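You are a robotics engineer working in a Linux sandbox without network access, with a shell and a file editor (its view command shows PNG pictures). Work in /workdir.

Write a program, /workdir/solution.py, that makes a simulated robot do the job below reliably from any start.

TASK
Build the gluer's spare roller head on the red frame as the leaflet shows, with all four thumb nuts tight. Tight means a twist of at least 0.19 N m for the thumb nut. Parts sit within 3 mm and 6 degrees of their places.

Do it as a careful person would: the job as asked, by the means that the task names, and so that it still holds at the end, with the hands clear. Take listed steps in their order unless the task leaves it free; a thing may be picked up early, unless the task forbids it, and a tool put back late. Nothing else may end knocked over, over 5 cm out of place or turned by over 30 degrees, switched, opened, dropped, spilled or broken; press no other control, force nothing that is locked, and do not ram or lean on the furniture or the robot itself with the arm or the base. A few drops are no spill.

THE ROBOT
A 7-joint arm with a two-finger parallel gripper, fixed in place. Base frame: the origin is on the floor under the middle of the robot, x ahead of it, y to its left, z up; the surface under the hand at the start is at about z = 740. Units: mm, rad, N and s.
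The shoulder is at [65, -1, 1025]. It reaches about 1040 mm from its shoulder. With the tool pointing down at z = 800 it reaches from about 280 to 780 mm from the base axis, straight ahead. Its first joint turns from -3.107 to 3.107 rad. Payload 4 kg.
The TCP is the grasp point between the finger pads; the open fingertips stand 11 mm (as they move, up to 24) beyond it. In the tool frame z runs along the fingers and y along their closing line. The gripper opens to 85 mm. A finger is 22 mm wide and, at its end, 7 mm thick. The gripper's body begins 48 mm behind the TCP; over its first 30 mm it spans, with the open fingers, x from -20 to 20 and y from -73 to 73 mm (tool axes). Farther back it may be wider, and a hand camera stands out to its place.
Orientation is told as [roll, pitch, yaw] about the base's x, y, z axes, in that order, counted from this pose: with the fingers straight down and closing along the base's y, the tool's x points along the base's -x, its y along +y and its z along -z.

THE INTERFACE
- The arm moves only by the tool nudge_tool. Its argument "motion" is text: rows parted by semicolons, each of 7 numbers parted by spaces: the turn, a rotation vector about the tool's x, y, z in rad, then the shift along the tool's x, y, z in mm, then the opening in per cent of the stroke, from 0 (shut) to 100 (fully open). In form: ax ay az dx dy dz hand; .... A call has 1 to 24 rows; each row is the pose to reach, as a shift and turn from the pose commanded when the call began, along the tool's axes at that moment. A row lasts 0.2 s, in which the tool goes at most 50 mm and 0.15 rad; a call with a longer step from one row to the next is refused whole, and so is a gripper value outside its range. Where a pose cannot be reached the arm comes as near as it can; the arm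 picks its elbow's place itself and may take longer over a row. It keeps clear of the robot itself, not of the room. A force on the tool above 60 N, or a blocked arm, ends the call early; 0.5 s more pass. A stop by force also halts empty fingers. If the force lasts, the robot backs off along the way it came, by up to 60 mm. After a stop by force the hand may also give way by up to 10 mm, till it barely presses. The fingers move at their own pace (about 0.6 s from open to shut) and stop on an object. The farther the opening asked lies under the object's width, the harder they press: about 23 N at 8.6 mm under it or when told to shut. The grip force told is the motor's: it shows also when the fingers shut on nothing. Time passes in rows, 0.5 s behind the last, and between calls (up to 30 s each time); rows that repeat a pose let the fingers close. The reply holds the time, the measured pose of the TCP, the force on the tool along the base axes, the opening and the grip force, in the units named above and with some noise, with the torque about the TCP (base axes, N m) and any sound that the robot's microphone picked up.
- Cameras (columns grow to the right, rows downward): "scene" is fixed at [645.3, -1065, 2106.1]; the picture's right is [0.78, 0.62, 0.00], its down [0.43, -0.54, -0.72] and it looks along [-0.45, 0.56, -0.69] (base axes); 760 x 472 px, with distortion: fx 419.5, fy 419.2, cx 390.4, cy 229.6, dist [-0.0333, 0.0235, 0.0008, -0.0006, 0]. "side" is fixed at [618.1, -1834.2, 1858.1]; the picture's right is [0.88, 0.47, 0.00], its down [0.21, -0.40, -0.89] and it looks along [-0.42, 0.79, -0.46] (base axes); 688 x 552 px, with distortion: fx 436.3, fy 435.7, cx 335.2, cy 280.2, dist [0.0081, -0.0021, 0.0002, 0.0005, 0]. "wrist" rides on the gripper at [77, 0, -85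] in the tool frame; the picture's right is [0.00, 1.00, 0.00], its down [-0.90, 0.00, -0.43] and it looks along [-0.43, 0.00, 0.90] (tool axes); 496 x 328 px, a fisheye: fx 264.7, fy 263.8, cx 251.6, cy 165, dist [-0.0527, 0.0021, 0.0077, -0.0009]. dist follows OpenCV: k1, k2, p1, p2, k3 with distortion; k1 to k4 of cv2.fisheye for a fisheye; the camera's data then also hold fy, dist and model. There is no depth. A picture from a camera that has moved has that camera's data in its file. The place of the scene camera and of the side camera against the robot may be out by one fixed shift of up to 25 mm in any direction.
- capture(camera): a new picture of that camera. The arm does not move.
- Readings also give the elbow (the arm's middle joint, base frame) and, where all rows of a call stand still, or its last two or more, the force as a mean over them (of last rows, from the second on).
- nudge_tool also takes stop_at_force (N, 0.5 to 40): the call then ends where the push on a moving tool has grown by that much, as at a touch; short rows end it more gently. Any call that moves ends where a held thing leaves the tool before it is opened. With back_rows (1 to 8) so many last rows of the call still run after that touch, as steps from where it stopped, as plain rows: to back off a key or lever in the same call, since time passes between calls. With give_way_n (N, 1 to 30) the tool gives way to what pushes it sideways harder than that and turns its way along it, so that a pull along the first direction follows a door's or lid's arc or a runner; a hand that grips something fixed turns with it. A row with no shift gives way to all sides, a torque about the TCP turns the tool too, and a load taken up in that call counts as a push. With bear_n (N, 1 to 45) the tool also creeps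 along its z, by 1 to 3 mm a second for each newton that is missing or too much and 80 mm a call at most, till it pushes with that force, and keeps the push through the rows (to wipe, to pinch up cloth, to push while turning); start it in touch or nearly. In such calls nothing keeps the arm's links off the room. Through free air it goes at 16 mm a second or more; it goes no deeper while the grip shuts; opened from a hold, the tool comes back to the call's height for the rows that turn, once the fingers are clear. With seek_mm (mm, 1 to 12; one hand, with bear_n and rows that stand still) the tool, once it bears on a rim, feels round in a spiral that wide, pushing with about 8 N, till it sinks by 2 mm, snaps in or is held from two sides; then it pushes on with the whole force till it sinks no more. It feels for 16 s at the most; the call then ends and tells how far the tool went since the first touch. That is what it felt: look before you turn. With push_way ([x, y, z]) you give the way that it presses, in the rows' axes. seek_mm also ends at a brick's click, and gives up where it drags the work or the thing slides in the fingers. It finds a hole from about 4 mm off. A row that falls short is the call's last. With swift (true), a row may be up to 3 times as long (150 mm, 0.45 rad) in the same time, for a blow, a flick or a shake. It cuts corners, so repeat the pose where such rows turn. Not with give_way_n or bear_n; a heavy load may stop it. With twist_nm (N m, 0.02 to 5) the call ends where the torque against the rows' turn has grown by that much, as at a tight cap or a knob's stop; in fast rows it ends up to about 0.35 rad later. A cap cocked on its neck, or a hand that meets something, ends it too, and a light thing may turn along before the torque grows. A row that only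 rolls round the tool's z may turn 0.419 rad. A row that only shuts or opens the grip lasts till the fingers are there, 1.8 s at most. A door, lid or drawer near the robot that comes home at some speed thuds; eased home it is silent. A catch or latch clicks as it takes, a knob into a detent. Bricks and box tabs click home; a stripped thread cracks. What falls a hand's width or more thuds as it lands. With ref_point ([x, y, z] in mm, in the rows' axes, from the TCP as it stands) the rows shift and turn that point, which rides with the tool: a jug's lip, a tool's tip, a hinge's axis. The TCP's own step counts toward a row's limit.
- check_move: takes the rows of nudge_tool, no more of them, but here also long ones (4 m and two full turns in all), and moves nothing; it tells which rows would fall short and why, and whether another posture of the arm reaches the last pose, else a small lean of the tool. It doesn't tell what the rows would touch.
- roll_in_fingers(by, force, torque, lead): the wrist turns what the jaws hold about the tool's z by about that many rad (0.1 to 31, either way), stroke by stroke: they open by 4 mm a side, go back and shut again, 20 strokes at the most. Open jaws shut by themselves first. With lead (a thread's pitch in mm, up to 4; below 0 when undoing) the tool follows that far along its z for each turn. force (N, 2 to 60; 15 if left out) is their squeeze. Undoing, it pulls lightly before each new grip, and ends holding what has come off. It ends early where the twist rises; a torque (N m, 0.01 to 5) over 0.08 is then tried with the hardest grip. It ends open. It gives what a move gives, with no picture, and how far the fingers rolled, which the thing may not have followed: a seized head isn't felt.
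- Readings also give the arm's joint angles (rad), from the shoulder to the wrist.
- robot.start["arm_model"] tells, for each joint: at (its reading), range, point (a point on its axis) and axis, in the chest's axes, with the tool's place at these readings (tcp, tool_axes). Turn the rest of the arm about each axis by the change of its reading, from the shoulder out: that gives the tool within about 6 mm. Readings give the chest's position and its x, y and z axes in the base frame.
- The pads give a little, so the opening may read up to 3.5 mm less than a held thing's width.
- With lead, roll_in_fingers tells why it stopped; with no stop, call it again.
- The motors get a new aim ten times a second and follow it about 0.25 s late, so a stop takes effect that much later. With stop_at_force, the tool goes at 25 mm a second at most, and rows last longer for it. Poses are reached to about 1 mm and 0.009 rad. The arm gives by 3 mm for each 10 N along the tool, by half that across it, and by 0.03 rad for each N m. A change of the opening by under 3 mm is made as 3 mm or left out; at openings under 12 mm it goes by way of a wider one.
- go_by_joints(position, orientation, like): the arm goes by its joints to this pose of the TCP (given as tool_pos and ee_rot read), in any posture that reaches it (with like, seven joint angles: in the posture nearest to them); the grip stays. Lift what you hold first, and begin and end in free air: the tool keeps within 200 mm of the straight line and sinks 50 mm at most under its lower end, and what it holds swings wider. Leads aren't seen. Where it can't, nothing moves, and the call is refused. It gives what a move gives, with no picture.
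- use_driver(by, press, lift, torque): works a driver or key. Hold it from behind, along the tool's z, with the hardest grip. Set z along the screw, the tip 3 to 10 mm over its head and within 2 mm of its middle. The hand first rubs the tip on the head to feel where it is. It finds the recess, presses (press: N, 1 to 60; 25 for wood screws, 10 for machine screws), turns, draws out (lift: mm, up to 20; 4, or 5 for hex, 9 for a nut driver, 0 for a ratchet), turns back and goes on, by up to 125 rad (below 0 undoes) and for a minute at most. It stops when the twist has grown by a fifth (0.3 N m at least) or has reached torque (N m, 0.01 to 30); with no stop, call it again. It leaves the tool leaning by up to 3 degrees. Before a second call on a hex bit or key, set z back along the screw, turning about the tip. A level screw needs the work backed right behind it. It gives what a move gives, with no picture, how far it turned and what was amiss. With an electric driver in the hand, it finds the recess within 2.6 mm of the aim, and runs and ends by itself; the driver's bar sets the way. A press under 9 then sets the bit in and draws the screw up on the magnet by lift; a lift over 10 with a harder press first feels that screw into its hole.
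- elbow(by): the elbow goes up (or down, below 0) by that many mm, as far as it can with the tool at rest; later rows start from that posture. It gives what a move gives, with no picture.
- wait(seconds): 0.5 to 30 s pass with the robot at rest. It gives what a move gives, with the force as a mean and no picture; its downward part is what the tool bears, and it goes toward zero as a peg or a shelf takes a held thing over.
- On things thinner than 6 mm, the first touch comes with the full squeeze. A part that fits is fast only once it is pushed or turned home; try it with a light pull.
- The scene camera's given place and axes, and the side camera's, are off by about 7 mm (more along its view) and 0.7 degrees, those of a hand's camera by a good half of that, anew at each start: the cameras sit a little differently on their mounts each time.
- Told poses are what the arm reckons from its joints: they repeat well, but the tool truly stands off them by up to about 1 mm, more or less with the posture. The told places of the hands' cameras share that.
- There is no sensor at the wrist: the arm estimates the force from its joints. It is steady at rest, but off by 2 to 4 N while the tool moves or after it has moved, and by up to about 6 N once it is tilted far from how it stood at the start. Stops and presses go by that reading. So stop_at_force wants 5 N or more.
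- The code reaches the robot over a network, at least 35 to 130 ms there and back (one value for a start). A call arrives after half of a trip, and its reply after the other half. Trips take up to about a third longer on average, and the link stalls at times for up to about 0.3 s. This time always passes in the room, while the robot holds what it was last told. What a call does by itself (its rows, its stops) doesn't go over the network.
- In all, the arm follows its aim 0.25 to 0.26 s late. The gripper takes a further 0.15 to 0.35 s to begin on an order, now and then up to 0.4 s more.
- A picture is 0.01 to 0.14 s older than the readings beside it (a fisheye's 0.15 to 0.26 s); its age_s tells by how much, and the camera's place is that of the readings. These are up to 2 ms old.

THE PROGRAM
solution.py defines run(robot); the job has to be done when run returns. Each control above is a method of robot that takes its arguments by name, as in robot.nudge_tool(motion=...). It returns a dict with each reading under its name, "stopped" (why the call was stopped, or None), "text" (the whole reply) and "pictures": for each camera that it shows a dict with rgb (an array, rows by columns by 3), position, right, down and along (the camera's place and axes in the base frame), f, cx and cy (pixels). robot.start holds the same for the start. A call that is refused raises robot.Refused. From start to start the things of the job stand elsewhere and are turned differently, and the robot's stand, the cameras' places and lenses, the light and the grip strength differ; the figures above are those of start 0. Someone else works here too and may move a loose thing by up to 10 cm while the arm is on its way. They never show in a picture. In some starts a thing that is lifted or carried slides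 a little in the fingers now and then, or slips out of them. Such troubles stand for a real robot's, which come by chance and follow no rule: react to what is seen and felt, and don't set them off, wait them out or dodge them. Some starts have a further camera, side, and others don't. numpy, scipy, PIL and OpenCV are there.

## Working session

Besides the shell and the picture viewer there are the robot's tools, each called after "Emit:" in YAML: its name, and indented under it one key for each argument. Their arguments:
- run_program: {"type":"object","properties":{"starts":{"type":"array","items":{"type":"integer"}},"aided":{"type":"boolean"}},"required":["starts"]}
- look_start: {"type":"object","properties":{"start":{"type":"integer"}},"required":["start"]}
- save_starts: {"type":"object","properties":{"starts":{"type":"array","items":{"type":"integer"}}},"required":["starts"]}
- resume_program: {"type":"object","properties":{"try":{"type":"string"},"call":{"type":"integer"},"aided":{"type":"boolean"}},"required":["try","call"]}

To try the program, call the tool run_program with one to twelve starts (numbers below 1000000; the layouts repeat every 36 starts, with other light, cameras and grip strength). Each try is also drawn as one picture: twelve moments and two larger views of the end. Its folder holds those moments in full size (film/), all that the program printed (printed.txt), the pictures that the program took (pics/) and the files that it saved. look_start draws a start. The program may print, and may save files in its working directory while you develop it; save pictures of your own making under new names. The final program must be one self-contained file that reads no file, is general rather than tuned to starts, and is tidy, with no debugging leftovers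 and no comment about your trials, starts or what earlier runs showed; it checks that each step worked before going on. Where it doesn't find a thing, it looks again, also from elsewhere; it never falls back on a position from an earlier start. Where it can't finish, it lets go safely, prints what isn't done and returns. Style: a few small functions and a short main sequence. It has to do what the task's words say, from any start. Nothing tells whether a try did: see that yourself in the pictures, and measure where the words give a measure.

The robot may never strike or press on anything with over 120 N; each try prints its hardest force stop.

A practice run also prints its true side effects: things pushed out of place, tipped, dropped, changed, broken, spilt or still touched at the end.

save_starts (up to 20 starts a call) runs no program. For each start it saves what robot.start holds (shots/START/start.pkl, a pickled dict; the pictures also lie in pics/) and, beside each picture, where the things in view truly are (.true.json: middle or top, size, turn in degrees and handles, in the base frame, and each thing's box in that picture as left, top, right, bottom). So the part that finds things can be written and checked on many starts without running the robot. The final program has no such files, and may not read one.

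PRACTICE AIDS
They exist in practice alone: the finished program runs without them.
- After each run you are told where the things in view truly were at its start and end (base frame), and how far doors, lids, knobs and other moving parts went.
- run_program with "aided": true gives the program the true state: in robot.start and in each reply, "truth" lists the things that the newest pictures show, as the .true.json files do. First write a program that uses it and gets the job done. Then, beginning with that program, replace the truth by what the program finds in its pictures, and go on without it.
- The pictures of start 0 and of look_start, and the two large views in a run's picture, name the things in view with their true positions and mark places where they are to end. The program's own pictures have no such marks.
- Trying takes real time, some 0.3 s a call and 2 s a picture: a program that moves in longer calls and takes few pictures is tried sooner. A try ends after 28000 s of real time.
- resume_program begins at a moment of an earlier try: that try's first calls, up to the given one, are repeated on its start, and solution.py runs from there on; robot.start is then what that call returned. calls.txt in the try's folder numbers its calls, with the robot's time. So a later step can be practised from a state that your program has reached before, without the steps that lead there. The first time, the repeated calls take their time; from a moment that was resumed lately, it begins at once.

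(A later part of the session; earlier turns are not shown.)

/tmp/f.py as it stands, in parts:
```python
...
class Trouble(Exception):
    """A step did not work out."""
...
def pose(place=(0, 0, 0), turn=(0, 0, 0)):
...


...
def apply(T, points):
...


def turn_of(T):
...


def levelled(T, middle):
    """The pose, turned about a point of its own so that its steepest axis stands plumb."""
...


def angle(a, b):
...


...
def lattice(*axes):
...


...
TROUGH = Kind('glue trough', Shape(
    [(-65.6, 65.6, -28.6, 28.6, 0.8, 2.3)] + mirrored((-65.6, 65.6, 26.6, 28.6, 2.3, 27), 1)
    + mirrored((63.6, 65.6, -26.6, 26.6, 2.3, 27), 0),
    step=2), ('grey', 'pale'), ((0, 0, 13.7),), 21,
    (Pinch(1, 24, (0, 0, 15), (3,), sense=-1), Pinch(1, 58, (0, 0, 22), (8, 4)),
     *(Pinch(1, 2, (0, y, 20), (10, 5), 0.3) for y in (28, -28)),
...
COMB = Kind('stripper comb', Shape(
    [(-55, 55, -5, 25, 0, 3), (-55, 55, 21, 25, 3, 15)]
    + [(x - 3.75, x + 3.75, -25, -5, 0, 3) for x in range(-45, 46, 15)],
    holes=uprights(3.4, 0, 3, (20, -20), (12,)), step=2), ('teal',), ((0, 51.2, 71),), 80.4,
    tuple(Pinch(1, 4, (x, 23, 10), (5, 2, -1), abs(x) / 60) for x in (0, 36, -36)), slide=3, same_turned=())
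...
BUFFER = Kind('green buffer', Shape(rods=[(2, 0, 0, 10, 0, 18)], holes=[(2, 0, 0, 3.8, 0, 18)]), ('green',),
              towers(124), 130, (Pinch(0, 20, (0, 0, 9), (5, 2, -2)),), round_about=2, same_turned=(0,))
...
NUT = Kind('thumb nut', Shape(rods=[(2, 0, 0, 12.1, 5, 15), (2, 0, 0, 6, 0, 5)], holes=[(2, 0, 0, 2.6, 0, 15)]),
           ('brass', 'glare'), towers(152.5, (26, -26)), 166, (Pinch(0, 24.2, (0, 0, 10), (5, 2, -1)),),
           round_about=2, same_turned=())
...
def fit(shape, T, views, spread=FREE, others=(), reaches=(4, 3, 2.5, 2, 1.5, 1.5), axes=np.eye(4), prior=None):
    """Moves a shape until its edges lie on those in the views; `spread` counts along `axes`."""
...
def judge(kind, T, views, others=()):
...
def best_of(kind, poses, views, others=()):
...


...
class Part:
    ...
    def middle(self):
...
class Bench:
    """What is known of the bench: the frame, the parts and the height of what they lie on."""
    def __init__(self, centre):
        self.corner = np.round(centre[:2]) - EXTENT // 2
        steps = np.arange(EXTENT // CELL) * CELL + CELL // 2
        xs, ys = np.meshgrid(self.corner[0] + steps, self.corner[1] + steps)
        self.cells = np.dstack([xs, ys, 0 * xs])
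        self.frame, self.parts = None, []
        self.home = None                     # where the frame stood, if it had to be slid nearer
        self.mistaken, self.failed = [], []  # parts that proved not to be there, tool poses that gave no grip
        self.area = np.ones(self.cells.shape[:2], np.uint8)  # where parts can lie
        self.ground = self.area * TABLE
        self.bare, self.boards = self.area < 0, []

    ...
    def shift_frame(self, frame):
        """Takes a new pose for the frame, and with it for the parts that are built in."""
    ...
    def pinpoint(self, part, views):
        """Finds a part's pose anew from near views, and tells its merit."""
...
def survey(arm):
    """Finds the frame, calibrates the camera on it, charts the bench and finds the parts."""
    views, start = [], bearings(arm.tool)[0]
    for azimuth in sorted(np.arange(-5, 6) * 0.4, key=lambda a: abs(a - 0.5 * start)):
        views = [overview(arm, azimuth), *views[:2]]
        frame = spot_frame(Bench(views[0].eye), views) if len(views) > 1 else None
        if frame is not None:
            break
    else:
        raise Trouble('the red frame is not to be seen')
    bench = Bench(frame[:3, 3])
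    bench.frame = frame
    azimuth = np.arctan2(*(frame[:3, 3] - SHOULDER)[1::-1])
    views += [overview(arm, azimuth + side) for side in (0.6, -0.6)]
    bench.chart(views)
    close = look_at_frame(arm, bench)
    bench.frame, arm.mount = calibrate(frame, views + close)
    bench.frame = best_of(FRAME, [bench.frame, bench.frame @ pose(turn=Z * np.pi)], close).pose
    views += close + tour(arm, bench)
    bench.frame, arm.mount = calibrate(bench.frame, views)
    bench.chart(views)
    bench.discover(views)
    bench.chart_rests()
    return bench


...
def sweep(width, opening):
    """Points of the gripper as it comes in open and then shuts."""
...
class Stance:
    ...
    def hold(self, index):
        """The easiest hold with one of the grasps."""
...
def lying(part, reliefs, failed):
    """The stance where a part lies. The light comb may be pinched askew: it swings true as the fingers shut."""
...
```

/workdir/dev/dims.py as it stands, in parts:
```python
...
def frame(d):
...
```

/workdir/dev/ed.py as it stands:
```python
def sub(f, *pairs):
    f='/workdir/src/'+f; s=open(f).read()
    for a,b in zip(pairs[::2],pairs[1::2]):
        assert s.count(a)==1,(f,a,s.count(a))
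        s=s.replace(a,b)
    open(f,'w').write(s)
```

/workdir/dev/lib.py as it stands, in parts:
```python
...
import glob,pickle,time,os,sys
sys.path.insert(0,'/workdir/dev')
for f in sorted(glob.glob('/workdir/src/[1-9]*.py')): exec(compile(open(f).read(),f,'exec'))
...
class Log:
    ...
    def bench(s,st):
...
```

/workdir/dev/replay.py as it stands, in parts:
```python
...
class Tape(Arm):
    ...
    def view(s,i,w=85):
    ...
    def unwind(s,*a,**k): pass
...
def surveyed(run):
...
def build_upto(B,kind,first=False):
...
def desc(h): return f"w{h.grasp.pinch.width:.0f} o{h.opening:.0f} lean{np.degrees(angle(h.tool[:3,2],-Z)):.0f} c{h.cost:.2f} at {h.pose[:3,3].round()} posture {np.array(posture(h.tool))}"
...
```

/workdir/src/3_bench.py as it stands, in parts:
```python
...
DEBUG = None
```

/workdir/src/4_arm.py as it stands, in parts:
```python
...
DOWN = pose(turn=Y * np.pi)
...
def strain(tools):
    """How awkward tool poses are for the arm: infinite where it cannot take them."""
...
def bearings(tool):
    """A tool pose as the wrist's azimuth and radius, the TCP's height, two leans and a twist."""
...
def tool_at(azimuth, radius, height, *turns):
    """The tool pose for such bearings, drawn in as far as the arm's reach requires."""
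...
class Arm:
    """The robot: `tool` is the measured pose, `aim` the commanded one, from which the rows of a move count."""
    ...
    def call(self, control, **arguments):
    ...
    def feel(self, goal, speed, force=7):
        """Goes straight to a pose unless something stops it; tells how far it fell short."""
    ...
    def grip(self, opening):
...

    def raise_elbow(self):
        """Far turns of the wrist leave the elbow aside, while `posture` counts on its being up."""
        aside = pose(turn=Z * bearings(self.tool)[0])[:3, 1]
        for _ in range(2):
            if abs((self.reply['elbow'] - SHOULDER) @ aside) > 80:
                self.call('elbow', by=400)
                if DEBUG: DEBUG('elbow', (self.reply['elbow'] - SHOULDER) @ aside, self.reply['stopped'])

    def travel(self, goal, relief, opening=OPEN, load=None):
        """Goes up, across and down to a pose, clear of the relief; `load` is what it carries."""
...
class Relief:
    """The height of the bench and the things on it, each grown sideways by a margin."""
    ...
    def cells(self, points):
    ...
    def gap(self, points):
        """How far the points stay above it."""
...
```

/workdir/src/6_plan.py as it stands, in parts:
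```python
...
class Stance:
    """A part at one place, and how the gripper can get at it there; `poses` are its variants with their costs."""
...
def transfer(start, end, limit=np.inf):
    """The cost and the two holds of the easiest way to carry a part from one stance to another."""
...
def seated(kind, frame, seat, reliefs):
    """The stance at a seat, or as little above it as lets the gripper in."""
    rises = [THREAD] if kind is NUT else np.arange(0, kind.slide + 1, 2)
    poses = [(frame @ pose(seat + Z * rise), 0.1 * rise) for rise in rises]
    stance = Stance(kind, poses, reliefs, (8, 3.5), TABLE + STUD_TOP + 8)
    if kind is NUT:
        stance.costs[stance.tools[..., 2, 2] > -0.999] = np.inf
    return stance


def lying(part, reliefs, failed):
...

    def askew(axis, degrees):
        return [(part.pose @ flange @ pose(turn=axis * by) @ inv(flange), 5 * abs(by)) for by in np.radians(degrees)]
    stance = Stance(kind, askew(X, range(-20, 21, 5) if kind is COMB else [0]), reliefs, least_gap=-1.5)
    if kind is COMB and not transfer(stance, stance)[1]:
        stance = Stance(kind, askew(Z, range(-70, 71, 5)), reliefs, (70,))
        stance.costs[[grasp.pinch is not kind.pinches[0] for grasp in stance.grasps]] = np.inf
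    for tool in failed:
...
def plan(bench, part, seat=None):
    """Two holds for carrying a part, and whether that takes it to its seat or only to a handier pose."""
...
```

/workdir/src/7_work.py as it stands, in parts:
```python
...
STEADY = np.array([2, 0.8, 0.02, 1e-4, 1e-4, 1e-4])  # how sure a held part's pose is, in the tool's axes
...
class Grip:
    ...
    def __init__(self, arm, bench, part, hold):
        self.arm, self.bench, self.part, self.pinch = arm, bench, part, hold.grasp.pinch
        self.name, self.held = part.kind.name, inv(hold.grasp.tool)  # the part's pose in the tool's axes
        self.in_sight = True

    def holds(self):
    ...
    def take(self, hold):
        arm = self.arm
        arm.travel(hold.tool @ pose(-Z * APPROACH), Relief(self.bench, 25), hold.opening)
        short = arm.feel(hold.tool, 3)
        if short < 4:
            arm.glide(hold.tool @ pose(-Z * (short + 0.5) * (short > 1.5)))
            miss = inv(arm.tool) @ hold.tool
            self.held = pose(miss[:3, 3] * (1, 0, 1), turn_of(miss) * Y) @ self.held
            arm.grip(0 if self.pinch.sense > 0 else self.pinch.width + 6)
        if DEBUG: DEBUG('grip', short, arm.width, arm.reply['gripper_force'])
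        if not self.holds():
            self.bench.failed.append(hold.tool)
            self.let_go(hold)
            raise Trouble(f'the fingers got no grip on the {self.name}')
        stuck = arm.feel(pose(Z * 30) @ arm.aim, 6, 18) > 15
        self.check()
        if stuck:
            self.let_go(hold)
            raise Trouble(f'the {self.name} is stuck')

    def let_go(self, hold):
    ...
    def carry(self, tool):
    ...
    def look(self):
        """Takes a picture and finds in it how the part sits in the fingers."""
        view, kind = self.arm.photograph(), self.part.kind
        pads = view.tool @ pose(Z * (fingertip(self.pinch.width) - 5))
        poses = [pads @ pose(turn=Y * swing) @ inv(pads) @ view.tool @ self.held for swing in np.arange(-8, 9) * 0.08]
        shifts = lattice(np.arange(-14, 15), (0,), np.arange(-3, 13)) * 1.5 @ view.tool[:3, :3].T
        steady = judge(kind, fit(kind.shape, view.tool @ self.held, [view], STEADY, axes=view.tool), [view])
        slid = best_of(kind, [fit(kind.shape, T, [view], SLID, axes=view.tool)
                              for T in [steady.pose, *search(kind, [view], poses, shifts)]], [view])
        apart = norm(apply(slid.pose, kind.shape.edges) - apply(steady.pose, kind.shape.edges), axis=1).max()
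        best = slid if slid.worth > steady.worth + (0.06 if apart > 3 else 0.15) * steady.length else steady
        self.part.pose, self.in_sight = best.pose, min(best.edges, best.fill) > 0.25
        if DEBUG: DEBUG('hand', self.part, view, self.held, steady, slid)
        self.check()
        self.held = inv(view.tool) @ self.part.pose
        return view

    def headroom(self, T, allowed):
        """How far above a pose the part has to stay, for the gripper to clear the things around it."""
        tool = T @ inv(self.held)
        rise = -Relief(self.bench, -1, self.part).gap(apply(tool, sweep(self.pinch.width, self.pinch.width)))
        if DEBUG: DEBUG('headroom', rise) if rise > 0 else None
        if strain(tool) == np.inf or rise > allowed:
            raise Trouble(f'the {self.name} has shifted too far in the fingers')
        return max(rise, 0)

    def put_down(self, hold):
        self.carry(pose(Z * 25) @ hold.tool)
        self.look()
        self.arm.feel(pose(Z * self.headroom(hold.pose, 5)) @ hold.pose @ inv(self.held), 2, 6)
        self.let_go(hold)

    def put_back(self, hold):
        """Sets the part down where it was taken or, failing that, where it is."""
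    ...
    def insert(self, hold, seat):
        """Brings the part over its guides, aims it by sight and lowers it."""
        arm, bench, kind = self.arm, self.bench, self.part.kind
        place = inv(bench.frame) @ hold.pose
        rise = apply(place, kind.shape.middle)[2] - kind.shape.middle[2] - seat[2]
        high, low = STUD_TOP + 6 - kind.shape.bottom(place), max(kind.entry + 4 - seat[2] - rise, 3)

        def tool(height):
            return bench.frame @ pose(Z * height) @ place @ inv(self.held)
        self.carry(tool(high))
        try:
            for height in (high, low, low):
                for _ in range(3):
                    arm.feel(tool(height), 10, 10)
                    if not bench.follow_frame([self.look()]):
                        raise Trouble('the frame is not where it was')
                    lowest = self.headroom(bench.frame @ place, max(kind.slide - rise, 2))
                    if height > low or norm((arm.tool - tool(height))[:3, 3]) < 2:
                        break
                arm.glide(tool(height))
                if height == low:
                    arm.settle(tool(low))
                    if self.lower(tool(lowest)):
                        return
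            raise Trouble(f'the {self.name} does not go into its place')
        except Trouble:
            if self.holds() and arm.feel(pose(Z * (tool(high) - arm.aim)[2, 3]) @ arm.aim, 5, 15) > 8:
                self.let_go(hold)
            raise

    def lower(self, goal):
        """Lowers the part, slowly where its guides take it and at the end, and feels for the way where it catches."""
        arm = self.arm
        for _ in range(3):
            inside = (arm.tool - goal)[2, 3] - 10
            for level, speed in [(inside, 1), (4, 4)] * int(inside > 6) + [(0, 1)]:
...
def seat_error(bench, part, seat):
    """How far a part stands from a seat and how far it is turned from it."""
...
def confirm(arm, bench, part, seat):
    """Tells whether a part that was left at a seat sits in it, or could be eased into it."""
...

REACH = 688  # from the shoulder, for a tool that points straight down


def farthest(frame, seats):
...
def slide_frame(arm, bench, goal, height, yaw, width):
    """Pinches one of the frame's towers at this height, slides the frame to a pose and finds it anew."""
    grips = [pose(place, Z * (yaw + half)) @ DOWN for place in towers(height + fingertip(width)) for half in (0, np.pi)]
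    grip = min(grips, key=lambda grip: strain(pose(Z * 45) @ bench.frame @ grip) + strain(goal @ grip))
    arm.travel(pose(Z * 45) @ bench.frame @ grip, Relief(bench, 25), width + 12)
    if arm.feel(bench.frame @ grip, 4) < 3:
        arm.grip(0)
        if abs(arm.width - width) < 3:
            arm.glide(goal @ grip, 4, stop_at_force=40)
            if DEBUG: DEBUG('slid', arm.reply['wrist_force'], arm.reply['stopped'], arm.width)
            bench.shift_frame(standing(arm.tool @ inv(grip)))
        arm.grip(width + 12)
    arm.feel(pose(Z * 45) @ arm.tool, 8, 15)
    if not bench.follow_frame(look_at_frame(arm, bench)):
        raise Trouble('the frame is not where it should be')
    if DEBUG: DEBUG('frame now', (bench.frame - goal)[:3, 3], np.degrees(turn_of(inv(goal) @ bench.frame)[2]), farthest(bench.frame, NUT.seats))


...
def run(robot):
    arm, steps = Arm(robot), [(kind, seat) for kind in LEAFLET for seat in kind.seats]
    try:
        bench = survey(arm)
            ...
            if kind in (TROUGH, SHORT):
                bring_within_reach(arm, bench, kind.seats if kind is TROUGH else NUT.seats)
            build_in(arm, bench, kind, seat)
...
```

```bash
cd /workdir && cat > /tmp/e4.py <<'EOF'
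import sys; sys.path.insert(0,'/workdir/dev')
from ed import sub
sub('6_plan.py',
'''    if kind is NUT:
        stance.costs[stance.tools[..., 2, 2] > -0.999] = np.inf
''','''    if not kind.large:  # from a slant the towers would hide it
        stance.costs[stance.tools[..., 2, 2] > -np.cos(0.04 if kind is NUT else 0.3)] = np.inf
''',
'''    def askew(axis, degrees):
        return [(part.pose @ flange @ pose(turn=axis * by) @ inv(flange), 5 * abs(by)) for by in np.radians(degrees)]
    stance = Stance(kind, askew(X, range(-20, 21, 5) if kind is COMB else [0]), reliefs, least_gap=-1.5)
    if kind is COMB and not transfer(stance, stance)[1]:
        stance = Stance(kind, askew(Z, range(-70, 71, 5)), reliefs, (70,))
''','''    def askew(T, axis, degrees):
        return [(T @ flange @ pose(turn=axis * by) @ inv(flange), 5 * abs(by)) for by in np.radians(degrees)]
    stance = Stance(kind, askew(part.pose, X, range(-20, 21, 5) if kind is COMB else [0]), reliefs, least_gap=-1.5)
    if kind is COMB and not transfer(stance, stance)[1]:
        stance = Stance(kind, askew(levelled(part.pose, flange[:3, 3]), Z, range(-70, 71, 5)), reliefs, (70,))
''')
EOF
python /tmp/e4.py; cd dev; cat t44.py | head -50; cat > t51.py <<'EOF'
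from replay import *
A,B=surveyed('039_start20'); build_upto(B,COMB)
p=[q for q in B.parts if q.kind is COMB][0]; print(B.pinpoint(p,[A.view(i) for i in (72,73,74)]),p.middle,p.pose[:3,:3],B.frame[:3,3])
for shift in (0,-30):
    B.shift_frame(pose((shift*.8,shift*.6,0))@B.frame)
    t=time.time(); w=plan(B,p,COMB.seats[0]); print(time.time()-t)
    if w: s,e,final=w; print(desc(s),'\n',desc(e),final, np.degrees(turn_of(inv(p.pose)@s.pose)))
A,B=surveyed('039_start24'); build_upto(B,BUFFER)
p=[q for q in B.parts if q.kind is BUFFER and q.middle[2]<752][0]; print(B.pinpoint(p,[A.view(i) for i in range(127,133)]),p.middle,p.pose[:3,:3])
for k in range(3):
    t=time.time(); w=plan(B,p,BUFFER.seats[0]); print(time.time()-t)
    if w: s,e,final=w; print(desc(s),'\n',desc(e),final); p.pose=e.pose
    if not w or final: break
EOF
python t51.py
```

```text
# coverage of far placements
from t11 import *
rng=np.random.default_rng(1)
name=sys.argv[1]; N=int(sys.argv[2]); K=dict(p=PLATE,c=COMB,t=TROUGH)[name]; full=len(sys.argv)>3
res=[]
def drop(B,shape,xy,yaw):
    """rests the shape on the ground map"""
    from scipy.optimize import minimize
    T0=pose(turn=Z*yaw); pts=shape.skin[shape.skin[:,2]<shape.skin[:,2].min()+.1][::7]; c=shape.middle*(1,1,0)
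    P=apply(T0,pts-c); g=lookup(B.ground,(P[:,:2]+xy-B.corner)/CELL-.5)
    from scipy.optimize import linprog
    r=linprog([1,0,0],A_ub=-np.c_[np.ones(len(P)),P[:,:2]],b_ub=-(g-P[:,2]),bounds=[(None,None)]*3).x
    return pose((*xy,r[0]+.3),(np.arctan(r[2]),-np.arctan(r[1]),0))@T0@pose(-c), g.max()
for run in ('030_start51','030_start40'):
    L=Log(run); B=bench_at(L,[n for n in L.notes if n[1]=='state'][0][0]); B.chart_rests()
    if farthest(B.frame,NUT.seats)>REACH: B.bare|=B.footprint(B.things()[:1],6)>0; B.shift_frame(nearer(B,NUT.seats))
    p=[p for p in B.parts if p.kind is K][0]; c0=p.middle[:2].copy()
    if K is PLATE: c0=dict(zip(('030_start51','030_start40'),((330,780),(400,770))))[run]
    if K is COMB: c0=dict(zip(('030_start51','030_start40'),((690,370),(770,380))))[run]
    if K is not TROUGH: B.parts=[q for q in B.parts if q.kind not in (TROUGH,RIBBED)]
    n=0
    while n<N:
        xy=c0+rng.uniform(-110,110,2)
        r=norm(xy-SHOULDER[:2])
        if norm(xy-c0)>110 or r<830: continue
        p.pose,top=drop(B,K.shape,xy,rng.uniform(-np.pi,np.pi))
        if top>750 or not B.has_room_for(p) or (B.footprint([(K.shape,p.pose)],0)&B.footprint(B.things(p),0)).any(): continue
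        n+=1; R=[Relief(B,m,p) for m in (0,2,4)]; S=lying(p,R,[]); c,h,_=transfer(S,S)
        way=plan(B,p,K.seats[0]) if full and h else h
        d=(xy-SHOULDER[:2])/r; psi=np.degrees(np.arccos(abs(p.pose[:2,0]@d)))
        res.append((r,bool(h),bool(way),psi,np.degrees(angle(p.pose[:3,2],Z)),p.pose[2,3],h and h.cost+h.grasp.cost))
res.sort()
for lo in range(830,980,30):
    A=[x for x in res if lo<=x[0]<lo+30]
    if A: print(lo,len(A),'hold',sum(x[1] for x in A),'plan',sum(x[2] for x in A),'cost %.1f'%np.median([x[6] for x in A if x[1]] or [0]),'fails',[(round(x[0]),round(x[3]),round(x[4])) for x in A if not x[2]][:10])
0.7196271658692045 [807.58 341.7  754.15] [[ 0.72  0.67  0.19]
 [-0.7   0.69  0.2 ]
 [ 0.   -0.28  0.96]] [578.06 394.26 740.  ]
2.4470808506011963
2.0023186206817627
w4 o74 lean40 c2.50 at [814. 337. 740.] posture [726.07   0.69   1.82] 
 w4 o18 lean40 c0.78 at [403. 323. 740.] posture [500.97   0.64  -0.57] False [15.66 -2.55 19.87]
0.6249365740796389 [ 58.68 563.69 749.54] [[ 0.   -0.7   0.71]
 [ 0.    0.71  0.7 ]
 [-1.    0.    0.  ]]
4.086182117462158
w20 o34 lean30 c0.40 at [ 65. 570. 750.] posture [459.51   0.21   1.07] 
 w20 o34 lean60 c1.23 at [183. 547. 749.] posture [647.75   0.65  -2.43] False
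0.13032197952270508
w20 o34 lean0 c0.00 at [183. 547. 749.] posture [564.06   0.75  -0.04] 
 w20 o28 lean0 c0.04 at [341. 391. 864.] posture [512.77   0.82   1.35] True
```

```bash
cd /workdir/dev; cat > t52.py <<'EOF'
from replay import *
A,B=surveyed('039_start20'); build_upto(B,COMB)
p=[q for q in B.parts if q.kind is COMB][0]; B.pinpoint(p,[A.view(i) for i in (72,73,74)])
R=[Relief(B,m,p) for m in (0,2,4)]
S=lying(p,R,[]); print(transfer(S,S)[0], np.isfinite(S.costs).sum())
rows=[]
for g,o in np.argwhere(np.isfinite(S.costs)):
    tool=S.tools[g,o]; P=apply(tool,sweep(4,74)); d=P[:,2]-R[0].heights[R[0].cells(P)]; w=d.argmin()
    rows.append((d.min(),np.degrees(angle(tool[:3,2],-Z)),np.degrees(turn_of(inv(p.pose)@S.poses[o]))[2],*P[w],*apply(inv(tool),P[w]),S.costs[g,o]))
rows=np.array(sorted(rows,reverse=True)); print(rows[:14].round(1))
im=np.uint8((R[0].heights-735).clip(0,60)*4); im=cv2.cvtColor(im,cv2.COLOR_GRAY2BGR)
for q in apply(p.pose,COMB.shape.edges): cv2.circle(im,tuple(int(x) for x in q[:2]-B.corner),1,(0,255,255))
c=(p.middle[:2]-B.corner).astype(int); cv2.imwrite('../pics/b.png',im[c[1]-350:c[1]+250,c[0]-450:c[0]+250][::-1])
EOF
python t52.py
```

```text
5.605174320342518 390
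[[  9.6  29.8  69.5 816.8 364.9 749.6 -11.   -9.2  24.4   6.4]
 [  9.6  29.8  64.6 817.4 365.5 749.6 -11.   -9.2  24.4   5.9]
 [  9.6  29.8  59.6 818.1 366.  749.6 -11.   -9.2  24.4   5.5]
 [  9.   39.8 -69.5 830.7 351.5 749.   11.   -9.2  24.4   6.6]
 [  9.   39.8 -69.5 830.7 351.5 749.  -11.    9.2  24.4   6.6]
 [  9.   39.8  69.5 816.9 365.  749.  -11.   -9.2  24.4   6.7]
 [  9.   39.8 -64.6 831.2 352.2 749.   11.   -9.2  24.4   6.3]
 [  9.   39.8 -64.6 831.2 352.2 749.  -11.    9.2  24.4   6.3]
 [  9.   39.8  64.6 817.5 365.6 749.  -11.   -9.2  24.4   6.2]
 [  8.7  29.9  34.8 809.9 322.8 757.7 -11.   37.   15.1   3.5]
 [  8.7  29.9  39.7 813.  321.7 757.7 -11.   37.   15.1   3.8]
 [  8.7  29.9  44.7 816.2 320.9 757.7 -11.   37.   15.1   4.2]
 [  8.7  29.8  49.7 819.7 318.  757.7  11.  -39.4  15.1   4.7]
 [  8.7  29.8  49.7 819.7 318.  757.7 -11.   39.4  15.1   4.7]]
```

View /workdir/pics/b.png

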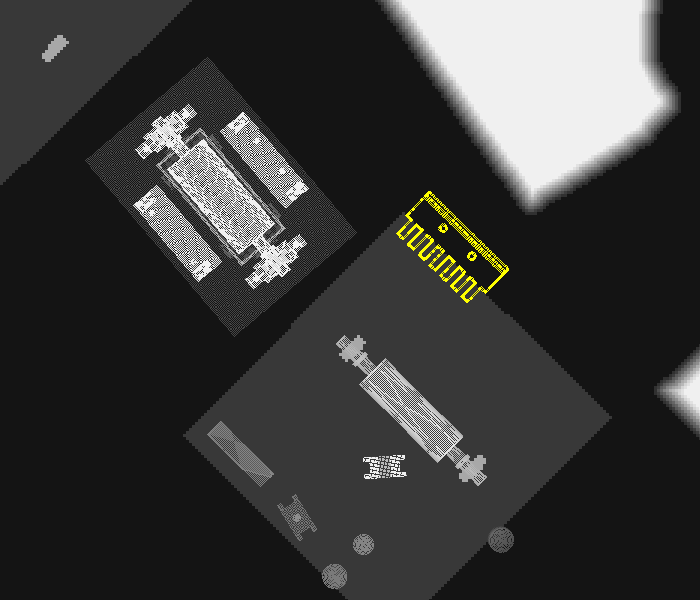

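```bash
cd /workdir && grep -l go_by_joints dev/*.py | head -3; cat > /tmp/e5.py <<'EOF'
import sys; sys.path.insert(0,'/workdir/dev')
from ed import sub
sub('6_plan.py',
'''    def askew(T, axis, degrees):
        return [(T @ flange @ pose(turn=axis * by) @ inv(flange), 5 * abs(by)) for by in np.radians(degrees)]
    stance = Stance(kind, askew(part.pose, X, range(-20, 21, 5) if kind is COMB else [0]), reliefs, least_gap=-1.5)
    if kind is COMB and not transfer(stance, stance)[1]:
        stance = Stance(kind, askew(levelled(part.pose, flange[:3, 3]), Z, range(-70, 71, 5)), reliefs, (70,))
''','''    def askew(rolls, spins):
        return [(part.pose @ flange @ pose(turn=X * roll) @ pose(turn=Z * spin) @ inv(flange), 5 * np.hypot(roll, spin))
                for roll, spin in np.radians(lattice(rolls, spins))]
    stance = Stance(kind, askew(range(-20, 21, 5) if kind is COMB else [0], [0]), reliefs, least_gap=-1.5)
    if kind is COMB and not transfer(stance, stance)[1]:
        stance = Stance(kind, askew((-15, 0, 15), range(-70, 71, 5)), reliefs, (70,))
''')
sub('4_arm.py',
'''    def raise_elbow(self):
''','''    def unwind(self, goal):
        """Goes by the joints to a pose in free air, and into the posture that `posture` describes."""
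        turn = Rotation.from_matrix((goal @ inv(DOWN))[:3, :3]).as_euler('xyz')
        self.call('go_by_joints', position=goal[:3, 3].tolist(), orientation=turn.tolist(),
                  like=[float(bearings(goal)[0]), 0.2, 0, 1.5, 0, 1.3, 0])
        if DEBUG: DEBUG('unwound', self.reply['stopped'], self.reply['joint angles'])

    def raise_elbow(self):
''')
sub('5_look.py',
'''    views, start = [], bearings(arm.tool)[0]
''','''    views, start = [], bearings(arm.tool)[0]
    arm.unwind(tool_at(start, 400, 1075, 0, 0, 0))
''')
sub('7_work.py',
'''        self.in_sight = True
''','''        self.taken, self.in_sight = self.held, True
''',
'''            self.held = pose(miss[:3, 3] * (1, 0, 1), turn_of(miss) * Y) @ self.held
''','''            self.taken = self.held = pose(miss[:3, 3] * (1, 0, 1), turn_of(miss) * Y) @ self.held
''',
'''            self.bench.failed.append(hold.tool)
''','',
'''        steady = judge(kind, fit(kind.shape, view.tool @ self.held, [view], STEADY, axes=view.tool), [view])
''','''        steady = best_of(kind, [fit(kind.shape, view.tool @ held, [view], STEADY, axes=view.tool)
                                for held in (self.held, self.taken)], [view])
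''',
'''        best = slid if slid.worth > steady.worth + (0.06 if apart > 3 else 0.15) * steady.length else steady
''','''        margin = min(0.06 + 0.4 * norm(turn_of(inv(steady.pose) @ slid.pose)), 0.2) if apart > 3 else 0.15
        best = slid if slid.worth > steady.worth + margin * steady.length else steady
''',
'''    def headroom(self, T, allowed):
        """How far above a pose the part has to stay, for the gripper to clear the things around it."""
        tool = T @ inv(self.held)
        rise = -Relief(self.bench, -1, self.part).gap(apply(tool, sweep(self.pinch.width, self.pinch.width)))
        if DEBUG: DEBUG('headroom', rise) if rise > 0 else None
        if strain(tool) == np.inf or rise > allowed:
            raise Trouble(f'the {self.name} has shifted too far in the fingers')
        return max(rise, 0)

    def put_down(self, hold):
        self.carry(pose(Z * 25) @ hold.tool)
        self.look()
        self.arm.feel(pose(Z * self.headroom(hold.pose, 5)) @ hold.pose @ inv(self.held), 2, 6)
        self.let_go(hold)
''','''    def headroom(self, T):
        """How far above a pose the part has to stay, for the gripper to clear the things around it."""
        tool = T @ inv(self.held)
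        rise = -Relief(self.bench, -1, self.part).gap(apply(tool, sweep(self.pinch.width, self.pinch.width)))
        if DEBUG: DEBUG('headroom', rise) if rise > 0 else None
        return max(rise, 0) if strain(tool) < np.inf else np.inf

    def put_down(self, hold):
        """Sets the part down true if the gripper has room for that, and else as it hangs."""
        self.carry(pose(Z * 25) @ hold.tool)
        self.look()
        rise = self.headroom(hold.pose)
        self.arm.feel(pose(Z * rise) @ hold.pose @ inv(self.held) if rise < 3 else hold.tool, 2, 6)
        self.let_go(hold)
''',
'''                    lowest = self.headroom(bench.frame @ place, max(kind.slide - rise, 2))
''','''                    lowest = self.headroom(bench.frame @ place)
                    if lowest > max(kind.slide - rise, 2):
                        raise Trouble(f'the {self.name} has shifted too far in the fingers')
''',
'''    except Trouble:
        if grip.holds():
            grip.put_back(start)
        raise
    if part.kind is NUT:''','''    except Trouble:
        bench.failed.append(start.tool)
        if grip.holds():
            grip.put_back(start)
        elif seat and part not in bench.parts and norm(seat_error(bench, part, seat)[0][:2]) < 15:
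            bench.parts.append(part)  # it slipped right over its seat, and may well have dropped into it
            part.pose = bench.frame @ pose(seat)
            return part.kind is not NUT and confirm(arm, bench, part, seat)
        raise
    if part.kind is NUT:''',
'''REACH = 688  # from the shoulder, for a tool that points straight down
''','''REACH = 688                        # from the shoulder, for a tool that points straight down
OUTERMOST = (*NUT.seats, (0, 74, 71))  # where it has to, in the frame's axes: at the nuts and the comb's flange
''',
'''kind.seats if kind is TROUGH else NUT.seats''','''kind.seats if kind is TROUGH else OUTERMOST''',
'''farthest(bench.frame, NUT.seats))''','''farthest(bench.frame, OUTERMOST))''')
sub('7_work.py','''REACH = 688                        # from''','''REACH = 688                            # from''')
sub('3_bench.py',"tool poses that gave no grip","grasps that came to nothing")
EOF
python /tmp/e5.py; dev/final.sh /tmp/f.py && python dev/unused.py /tmp/f.py; cat > dev/uw.py <<'EOF'
def run(robot):
    arm=Arm(robot); start=bearings(arm.tool)[0]; print(robot.start['joint angles'])
    g=tool_at(start,400,1075,0,0,0); turn = Rotation.from_matrix((g @ inv(DOWN))[:3, :3]).as_euler('xyz')
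    r=arm.call('go_by_joints', position=g[:3, 3].tolist(), orientation=turn.tolist(),like=[float(start), 0.2, 0, 1.5, 0, 1.3, 0])
    print(r['stopped'],r['joint angles'],np.round((arm.tool-g)[:3,3],1),r['time'])
    arm.travel(tool_at(start+.4, 330, 1075, 0, -0.45, 0), Relief(Bench(arm.tool[:3,3]), 1)); print(arm.reply['joint angles'])
EOF
dev/build.sh uw
```

```text
unused def run
long insert 30
long lines []
```

Emit:
run_program:
  starts: [29,115,114,290]
  aided: true

```text
start 29: the program ran to its end; ended at 12 s after 3 calls; force stops 0; side effects: none; picture: runs/041_start29/film.png
truly, at the start (base frame, mm): roller frame middle [598.0, 388.0, 823.0], turned -144.0 degrees; glue trough middle [919.0, 270.0, 759.0], turned -139.0 degrees; short bearing block middle [417.0, 481.0, 760.0], turned 124.0 degrees; tall bearing block middle [232.0, 470.0, 773.0], turned 17.0 degrees; keeper block middle [151.0, 525.0, 750.0], turned 36.0 degrees; green buffer middle [339.0, 537.0, 758.0], turned -146.0 degrees; bridge bar middle [180.0, 555.0, 763.0], turned 45.0 degrees; short bearing block middle [634.0, 202.0, 760.0], turned -103.0 degrees; tall bearing block middle [695.0, 100.0, 773.0], turned 50.0 degrees; keeper block middle [773.0, 59.0, 759.0], turned -45.0 degrees; green buffer middle [658.0, 78.0, 758.0], turned -45.0 degrees; bridge bar middle [598.0, 138.0, 763.0], turned 45.0 degrees; ribbed glue roller middle [351.0, 599.0, 775.0], turned -45.0 degrees; chrome roller middle [769.0, 182.0, 775.0], turned -45.0 degrees; brass feed plate middle [502.0, 594.0, 756.0], turned -41.0 degrees; stripper comb middle [842.0, 344.0, 753.0], turned -165.0 degrees
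truly, at the end (base frame, mm): roller frame middle [598.0, 388.0, 823.0], turned -144.0 degrees; glue trough middle [919.0, 270.0, 759.0], turned -139.0 degrees; short bearing block middle [417.0, 481.0, 760.0], turned 124.0 degrees; tall bearing block middle [232.0, 470.0, 773.0], turned 17.0 degrees; keeper block middle [151.0, 525.0, 750.0], turned 36.0 degrees; green buffer middle [339.0, 537.0, 758.0], turned -146.0 degrees; bridge bar middle [180.0, 555.0, 763.0], turned 45.0 degrees; short bearing block middle [634.0, 202.0, 760.0], turned -103.0 degrees; tall bearing block middle [695.0, 100.0, 773.0], turned 50.0 degrees; keeper block middle [773.0, 59.0, 759.0], turned -45.0 degrees; green buffer middle [658.0, 78.0, 758.0], turned -45.0 degrees; bridge bar middle [598.0, 138.0, 763.0], turned 45.0 degrees; ribbed glue roller middle [351.0, 599.0, 775.0], turned -45.0 degrees; chrome roller middle [769.0, 182.0, 775.0], turned -45.0 degrees; brass feed plate middle [502.0, 594.0, 756.0], turned -41.0 degrees; stripper comb middle [842.0, 344.0, 753.0], turned -165.0 degrees
[-0.56, 0.614, -0.944, 1.381, 0.496, 1.393, 2.759]
None [-0.037, 0.216, -0.01, 1.517, 0.003, 1.407, 0.0] [0.4 0.4 0.1] 8.7
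[0.185, 0.077, -0.202, 1.787, 0.028, 0.831, -0.021]

start 115: the program ran to its end; ended at 11 s after 3 calls; force stops 0; side effects: none; picture: runs/041_start115/film.png
truly, at the start (base frame, mm): roller frame middle [432.0, 231.0, 823.0], turned -144.0 degrees; glue trough middle [836.0, 68.0, 762.0], turned -151.0 degrees; short bearing block middle [361.0, 353.0, 760.0], turned 131.0 degrees; tall bearing block middle [129.0, 465.0, 773.0], turned 162.0 degrees; keeper block middle [215.0, 369.0, 759.0], turned 89.0 degrees; green buffer middle [169.0, 402.0, 758.0], turned 118.0 degrees; bridge bar middle [110.0, 414.0, 763.0], turned 45.0 degrees; short bearing block middle [598.0, 51.0, 760.0], turned -141.0 degrees; tall bearing block middle [634.0, -39.0, 773.0], turned 5.0 degrees; keeper block middle [684.0, -71.0, 759.0], turned -46.0 degrees; green buffer middle [587.0, -64.0, 758.0], turned -45.0 degrees; bridge bar middle [527.0, -4.0, 763.0], turned 45.0 degrees; ribbed glue roller middle [281.0, 457.0, 775.0], turned -45.0 degrees; chrome roller middle [698.0, 40.0, 775.0], turned -45.0 degrees; brass feed plate middle [405.0, 528.0, 756.0], turned -178.0 degrees; stripper comb middle [787.0, 187.0, 752.0], turned -60.0 degrees
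truly, at the end (base frame, mm): roller frame middle [432.0, 231.0, 823.0], turned -144.0 degrees; glue trough middle [836.0, 68.0, 762.0], turned -151.0 degrees; short bearing block middle [361.0, 353.0, 760.0], turned 131.0 degrees; tall bearing block middle [129.0, 465.0, 773.0], turned 162.0 degrees; keeper block middle [215.0, 369.0, 759.0], turned 89.0 degrees; green buffer middle [169.0, 402.0, 758.0], turned 118.0 degrees; bridge bar middle [110.0, 414.0, 763.0], turned 45.0 degrees; short bearing block middle [598.0, 51.0, 760.0], turned -141.0 degrees; tall bearing block middle [634.0, -39.0, 773.0], turned 5.0 degrees; keeper block middle [684.0, -71.0, 759.0], turned -46.0 degrees; green buffer middle [587.0, -64.0, 758.0], turned -45.0 degrees; bridge bar middle [527.0, -4.0, 763.0], turned 45.0 degrees; ribbed glue roller middle [281.0, 457.0, 775.0], turned -45.0 degrees; chrome roller middle [698.0, 40.0, 775.0], turned -45.0 degrees; brass feed plate middle [405.0, 528.0, 756.0], turned -178.0 degrees; stripper comb middle [787.0, 187.0, 752.0], turned -60.0 degrees
[2.203, -0.749, 1.367, 1.506, 0.747, 1.756, 2.405]
None [-0.016, 0.215, 0.012, 1.52, 0.0, 1.405, 0.003] [ 0.5  0.1 -0.3] 7.7
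[0.201, 0.077, -0.178, 1.785, 0.014, 0.834, -0.009]

start 114: the program ran to its end; ended at 11 s after 3 calls; force stops 0; side effects: none; picture: runs/041_start114/film.png
truly, at the start (base frame, mm): roller frame middle [467.0, 209.0, 823.0], turned 35.0 degrees; glue trough middle [794.0, 204.0, 753.0], turned -39.0 degrees; short bearing block middle [333.0, 324.0, 760.0], turned 120.0 degrees; tall bearing block middle [185.0, 426.0, 773.0], turned -40.0 degrees; keeper block middle [224.0, 409.0, 759.0], turned -43.0 degrees; green buffer middle [107.0, 366.0, 749.0], turned 63.0 degrees; bridge bar middle [112.0, 420.0, 763.0], turned 47.0 degrees; short bearing block middle [575.0, 45.0, 760.0], turned -45.0 degrees; tall bearing block middle [639.0, -19.0, 773.0], turned -45.0 degrees; keeper block middle [691.0, -40.0, 759.0], turned 53.0 degrees; green buffer middle [598.0, 7.0, 758.0], turned -105.0 degrees; bridge bar middle [527.0, -4.0, 763.0], turned 45.0 degrees; ribbed glue roller middle [282.0, 470.0, 775.0], turned -43.0 degrees; chrome roller middle [698.0, 40.0, 775.0], turned -45.0 degrees; brass feed plate middle [445.0, 501.0, 756.0], turned -102.0 degrees; stripper comb middle [709.0, 157.0, 765.0], turned -45.0 degrees
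truly, at the end (base frame, mm): roller frame middle [467.0, 209.0, 823.0], turned 35.0 degrees; glue trough middle [794.0, 204.0, 753.0], turned -39.0 degrees; short bearing block middle [333.0, 324.0, 760.0], turned 120.0 degrees; tall bearing block middle [185.0, 426.0, 773.0], turned -40.0 degrees; keeper block middle [224.0, 409.0, 759.0], turned -43.0 degrees; green buffer middle [107.0, 366.0, 749.0], turned 63.0 degrees; bridge bar middle [112.0, 420.0, 763.0], turned 47.0 degrees; short bearing block middle [575.0, 45.0, 760.0], turned -45.0 degrees; tall bearing block middle [639.0, -19.0, 773.0], turned -45.0 degrees; keeper block middle [691.0, -40.0, 759.0], turned 53.0 degrees; green buffer middle [598.0, 7.0, 758.0], turned -105.0 degrees; bridge bar middle [527.0, -4.0, 763.0], turned 45.0 degrees; ribbed glue roller middle [282.0, 470.0, 775.0], turned -43.0 degrees; chrome roller middle [698.0, 40.0, 775.0], turned -45.0 degrees; brass feed plate middle [445.0, 501.0, 756.0], turned -102.0 degrees; stripper comb middle [709.0, 157.0, 765.0], turned -45.0 degrees
[0.74, 0.648, 1.515, 1.632, -0.649, 1.489, -2.318]
None [-0.117, 0.215, 0.038, 1.52, -0.01, 1.407, 0.014] [ 0.1 -0.  -0.1] 7.5
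[0.113, 0.075, -0.154, 1.787, 0.023, 0.833, -0.019]

start 290: the program ran to its end; ended at 12 s after 3 calls; force stops 0; side effects: none; picture: runs/041_start290/film.png
truly, at the start (base frame, mm): roller frame middle [463.0, -18.0, 823.0], turned 94.0 degrees; glue trough middle [644.0, -359.0, 762.0], turned -60.0 degrees; short bearing block middle [438.0, 185.0, 760.0], turned -90.0 degrees; tall bearing block middle [428.0, 398.0, 773.0], turned -78.0 degrees; keeper block middle [454.0, 241.0, 759.0], turned 152.0 degrees; green buffer middle [419.0, 319.0, 758.0], turned 58.0 degrees; bridge bar middle [370.0, 365.0, 763.0], turned 0.0 degrees; short bearing block middle [332.0, -330.0, 757.0], turned -51.0 degrees; tall bearing block middle [430.0, -292.0, 773.0], turned 48.0 degrees; keeper block middle [444.0, -369.0, 759.0], turned 77.0 degrees; green buffer middle [426.0, -409.0, 758.0], turned -92.0 degrees; bridge bar middle [370.0, -225.0, 763.0], turned 0.0 degrees; ribbed glue roller middle [522.0, 275.0, 775.0], turned -90.0 degrees; chrome roller middle [522.0, -315.0, 775.0], turned -90.0 degrees; brass feed plate middle [649.0, 222.0, 756.0], turned -130.0 degrees; stripper comb middle [685.0, -193.0, 753.0], turned -170.0 degrees
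truly, at the end (base frame, mm): roller frame middle [463.0, -18.0, 823.0], turned 94.0 degrees; glue trough middle [644.0, -359.0, 762.0], turned -60.0 degrees; short bearing block middle [438.0, 185.0, 760.0], turned -90.0 degrees; tall bearing block middle [428.0, 398.0, 773.0], turned -78.0 degrees; keeper block middle [454.0, 241.0, 759.0], turned 152.0 degrees; green buffer middle [419.0, 319.0, 758.0], turned 58.0 degrees; bridge bar middle [370.0, 365.0, 763.0], turned 0.0 degrees; short bearing block middle [332.0, -330.0, 757.0], turned -51.0 degrees; tall bearing block middle [430.0, -292.0, 773.0], turned 48.0 degrees; keeper block middle [444.0, -369.0, 759.0], turned 77.0 degrees; green buffer middle [426.0, -409.0, 758.0], turned -92.0 degrees; bridge bar middle [370.0, -225.0, 763.0], turned 0.0 degrees; ribbed glue roller middle [522.0, 275.0, 775.0], turned -90.0 degrees; chrome roller middle [522.0, -315.0, 775.0], turned -90.0 degrees; brass feed plate middle [649.0, 222.0, 756.0], turned -130.0 degrees; stripper comb middle [685.0, -193.0, 753.0], turned -170.0 degrees
[0.035, 0.227, 0.4, 1.557, -0.091, 1.375, -2.768]
None [-0.262, 0.215, 0.019, 1.518, -0.003, 1.408, 0.007] [ 0.5 -0.3  0.6] 8.7
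[-0.03, 0.077, -0.169, 1.791, 0.026, 0.827, -0.026]
```

```bash
cd /workdir && ls && ls good runs | tail -60 && wc -l src/*.py && cat dev/build.sh dev/final.sh
```

```text
__pycache__
dev
good
pics
runs
shots
solution.py
src
start0
021_start6
021_start7
021_start9
022_start5
023_start5
024_start5
025_start5
026_start5
027_start5
028_start0
028_start10
028_start11
028_start13
028_start14
028_start18
028_start19
028_start2
028_start3
028_start7
029_start7
030_start37
030_start40
030_start41
030_start42
030_start43
030_start44
030_start45
030_start48
030_start51
030_start52
030_start53
030_start55
038_start41
038_start42
038_start51
038_start72
038_start74
038_start75
038_start82
038_start83
038_start85
038_start86
038_start87
038_start90
039_start20
039_start21
039_start22
039_start23
039_start24
039_start25
039_start26
039_start27
039_start28
039_start29
039_start30
039_start31
041_start114
041_start115
041_start29
041_start290
  306 src/1_model.py
  315 src/2_vision.py
  213 src/3_bench.py
  206 src/4_arm.py
  122 src/5_look.py
  181 src/6_plan.py
  465 src/7_work.py
 1808 total
#!/bin/bash
cd /workdir; cat src/[1-9]*.py dev/harness.py dev/$1.py > solution.py; python -m py_compile solution.py
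#!/bin/bash
# the tidy build
cd /workdir; cat src/[1-9]*.py | grep -v 'if DEBUG: ' | grep -v '^DEBUG = None' > ${1:-solution.py}; python -m py_compile ${1:-solution.py}
```

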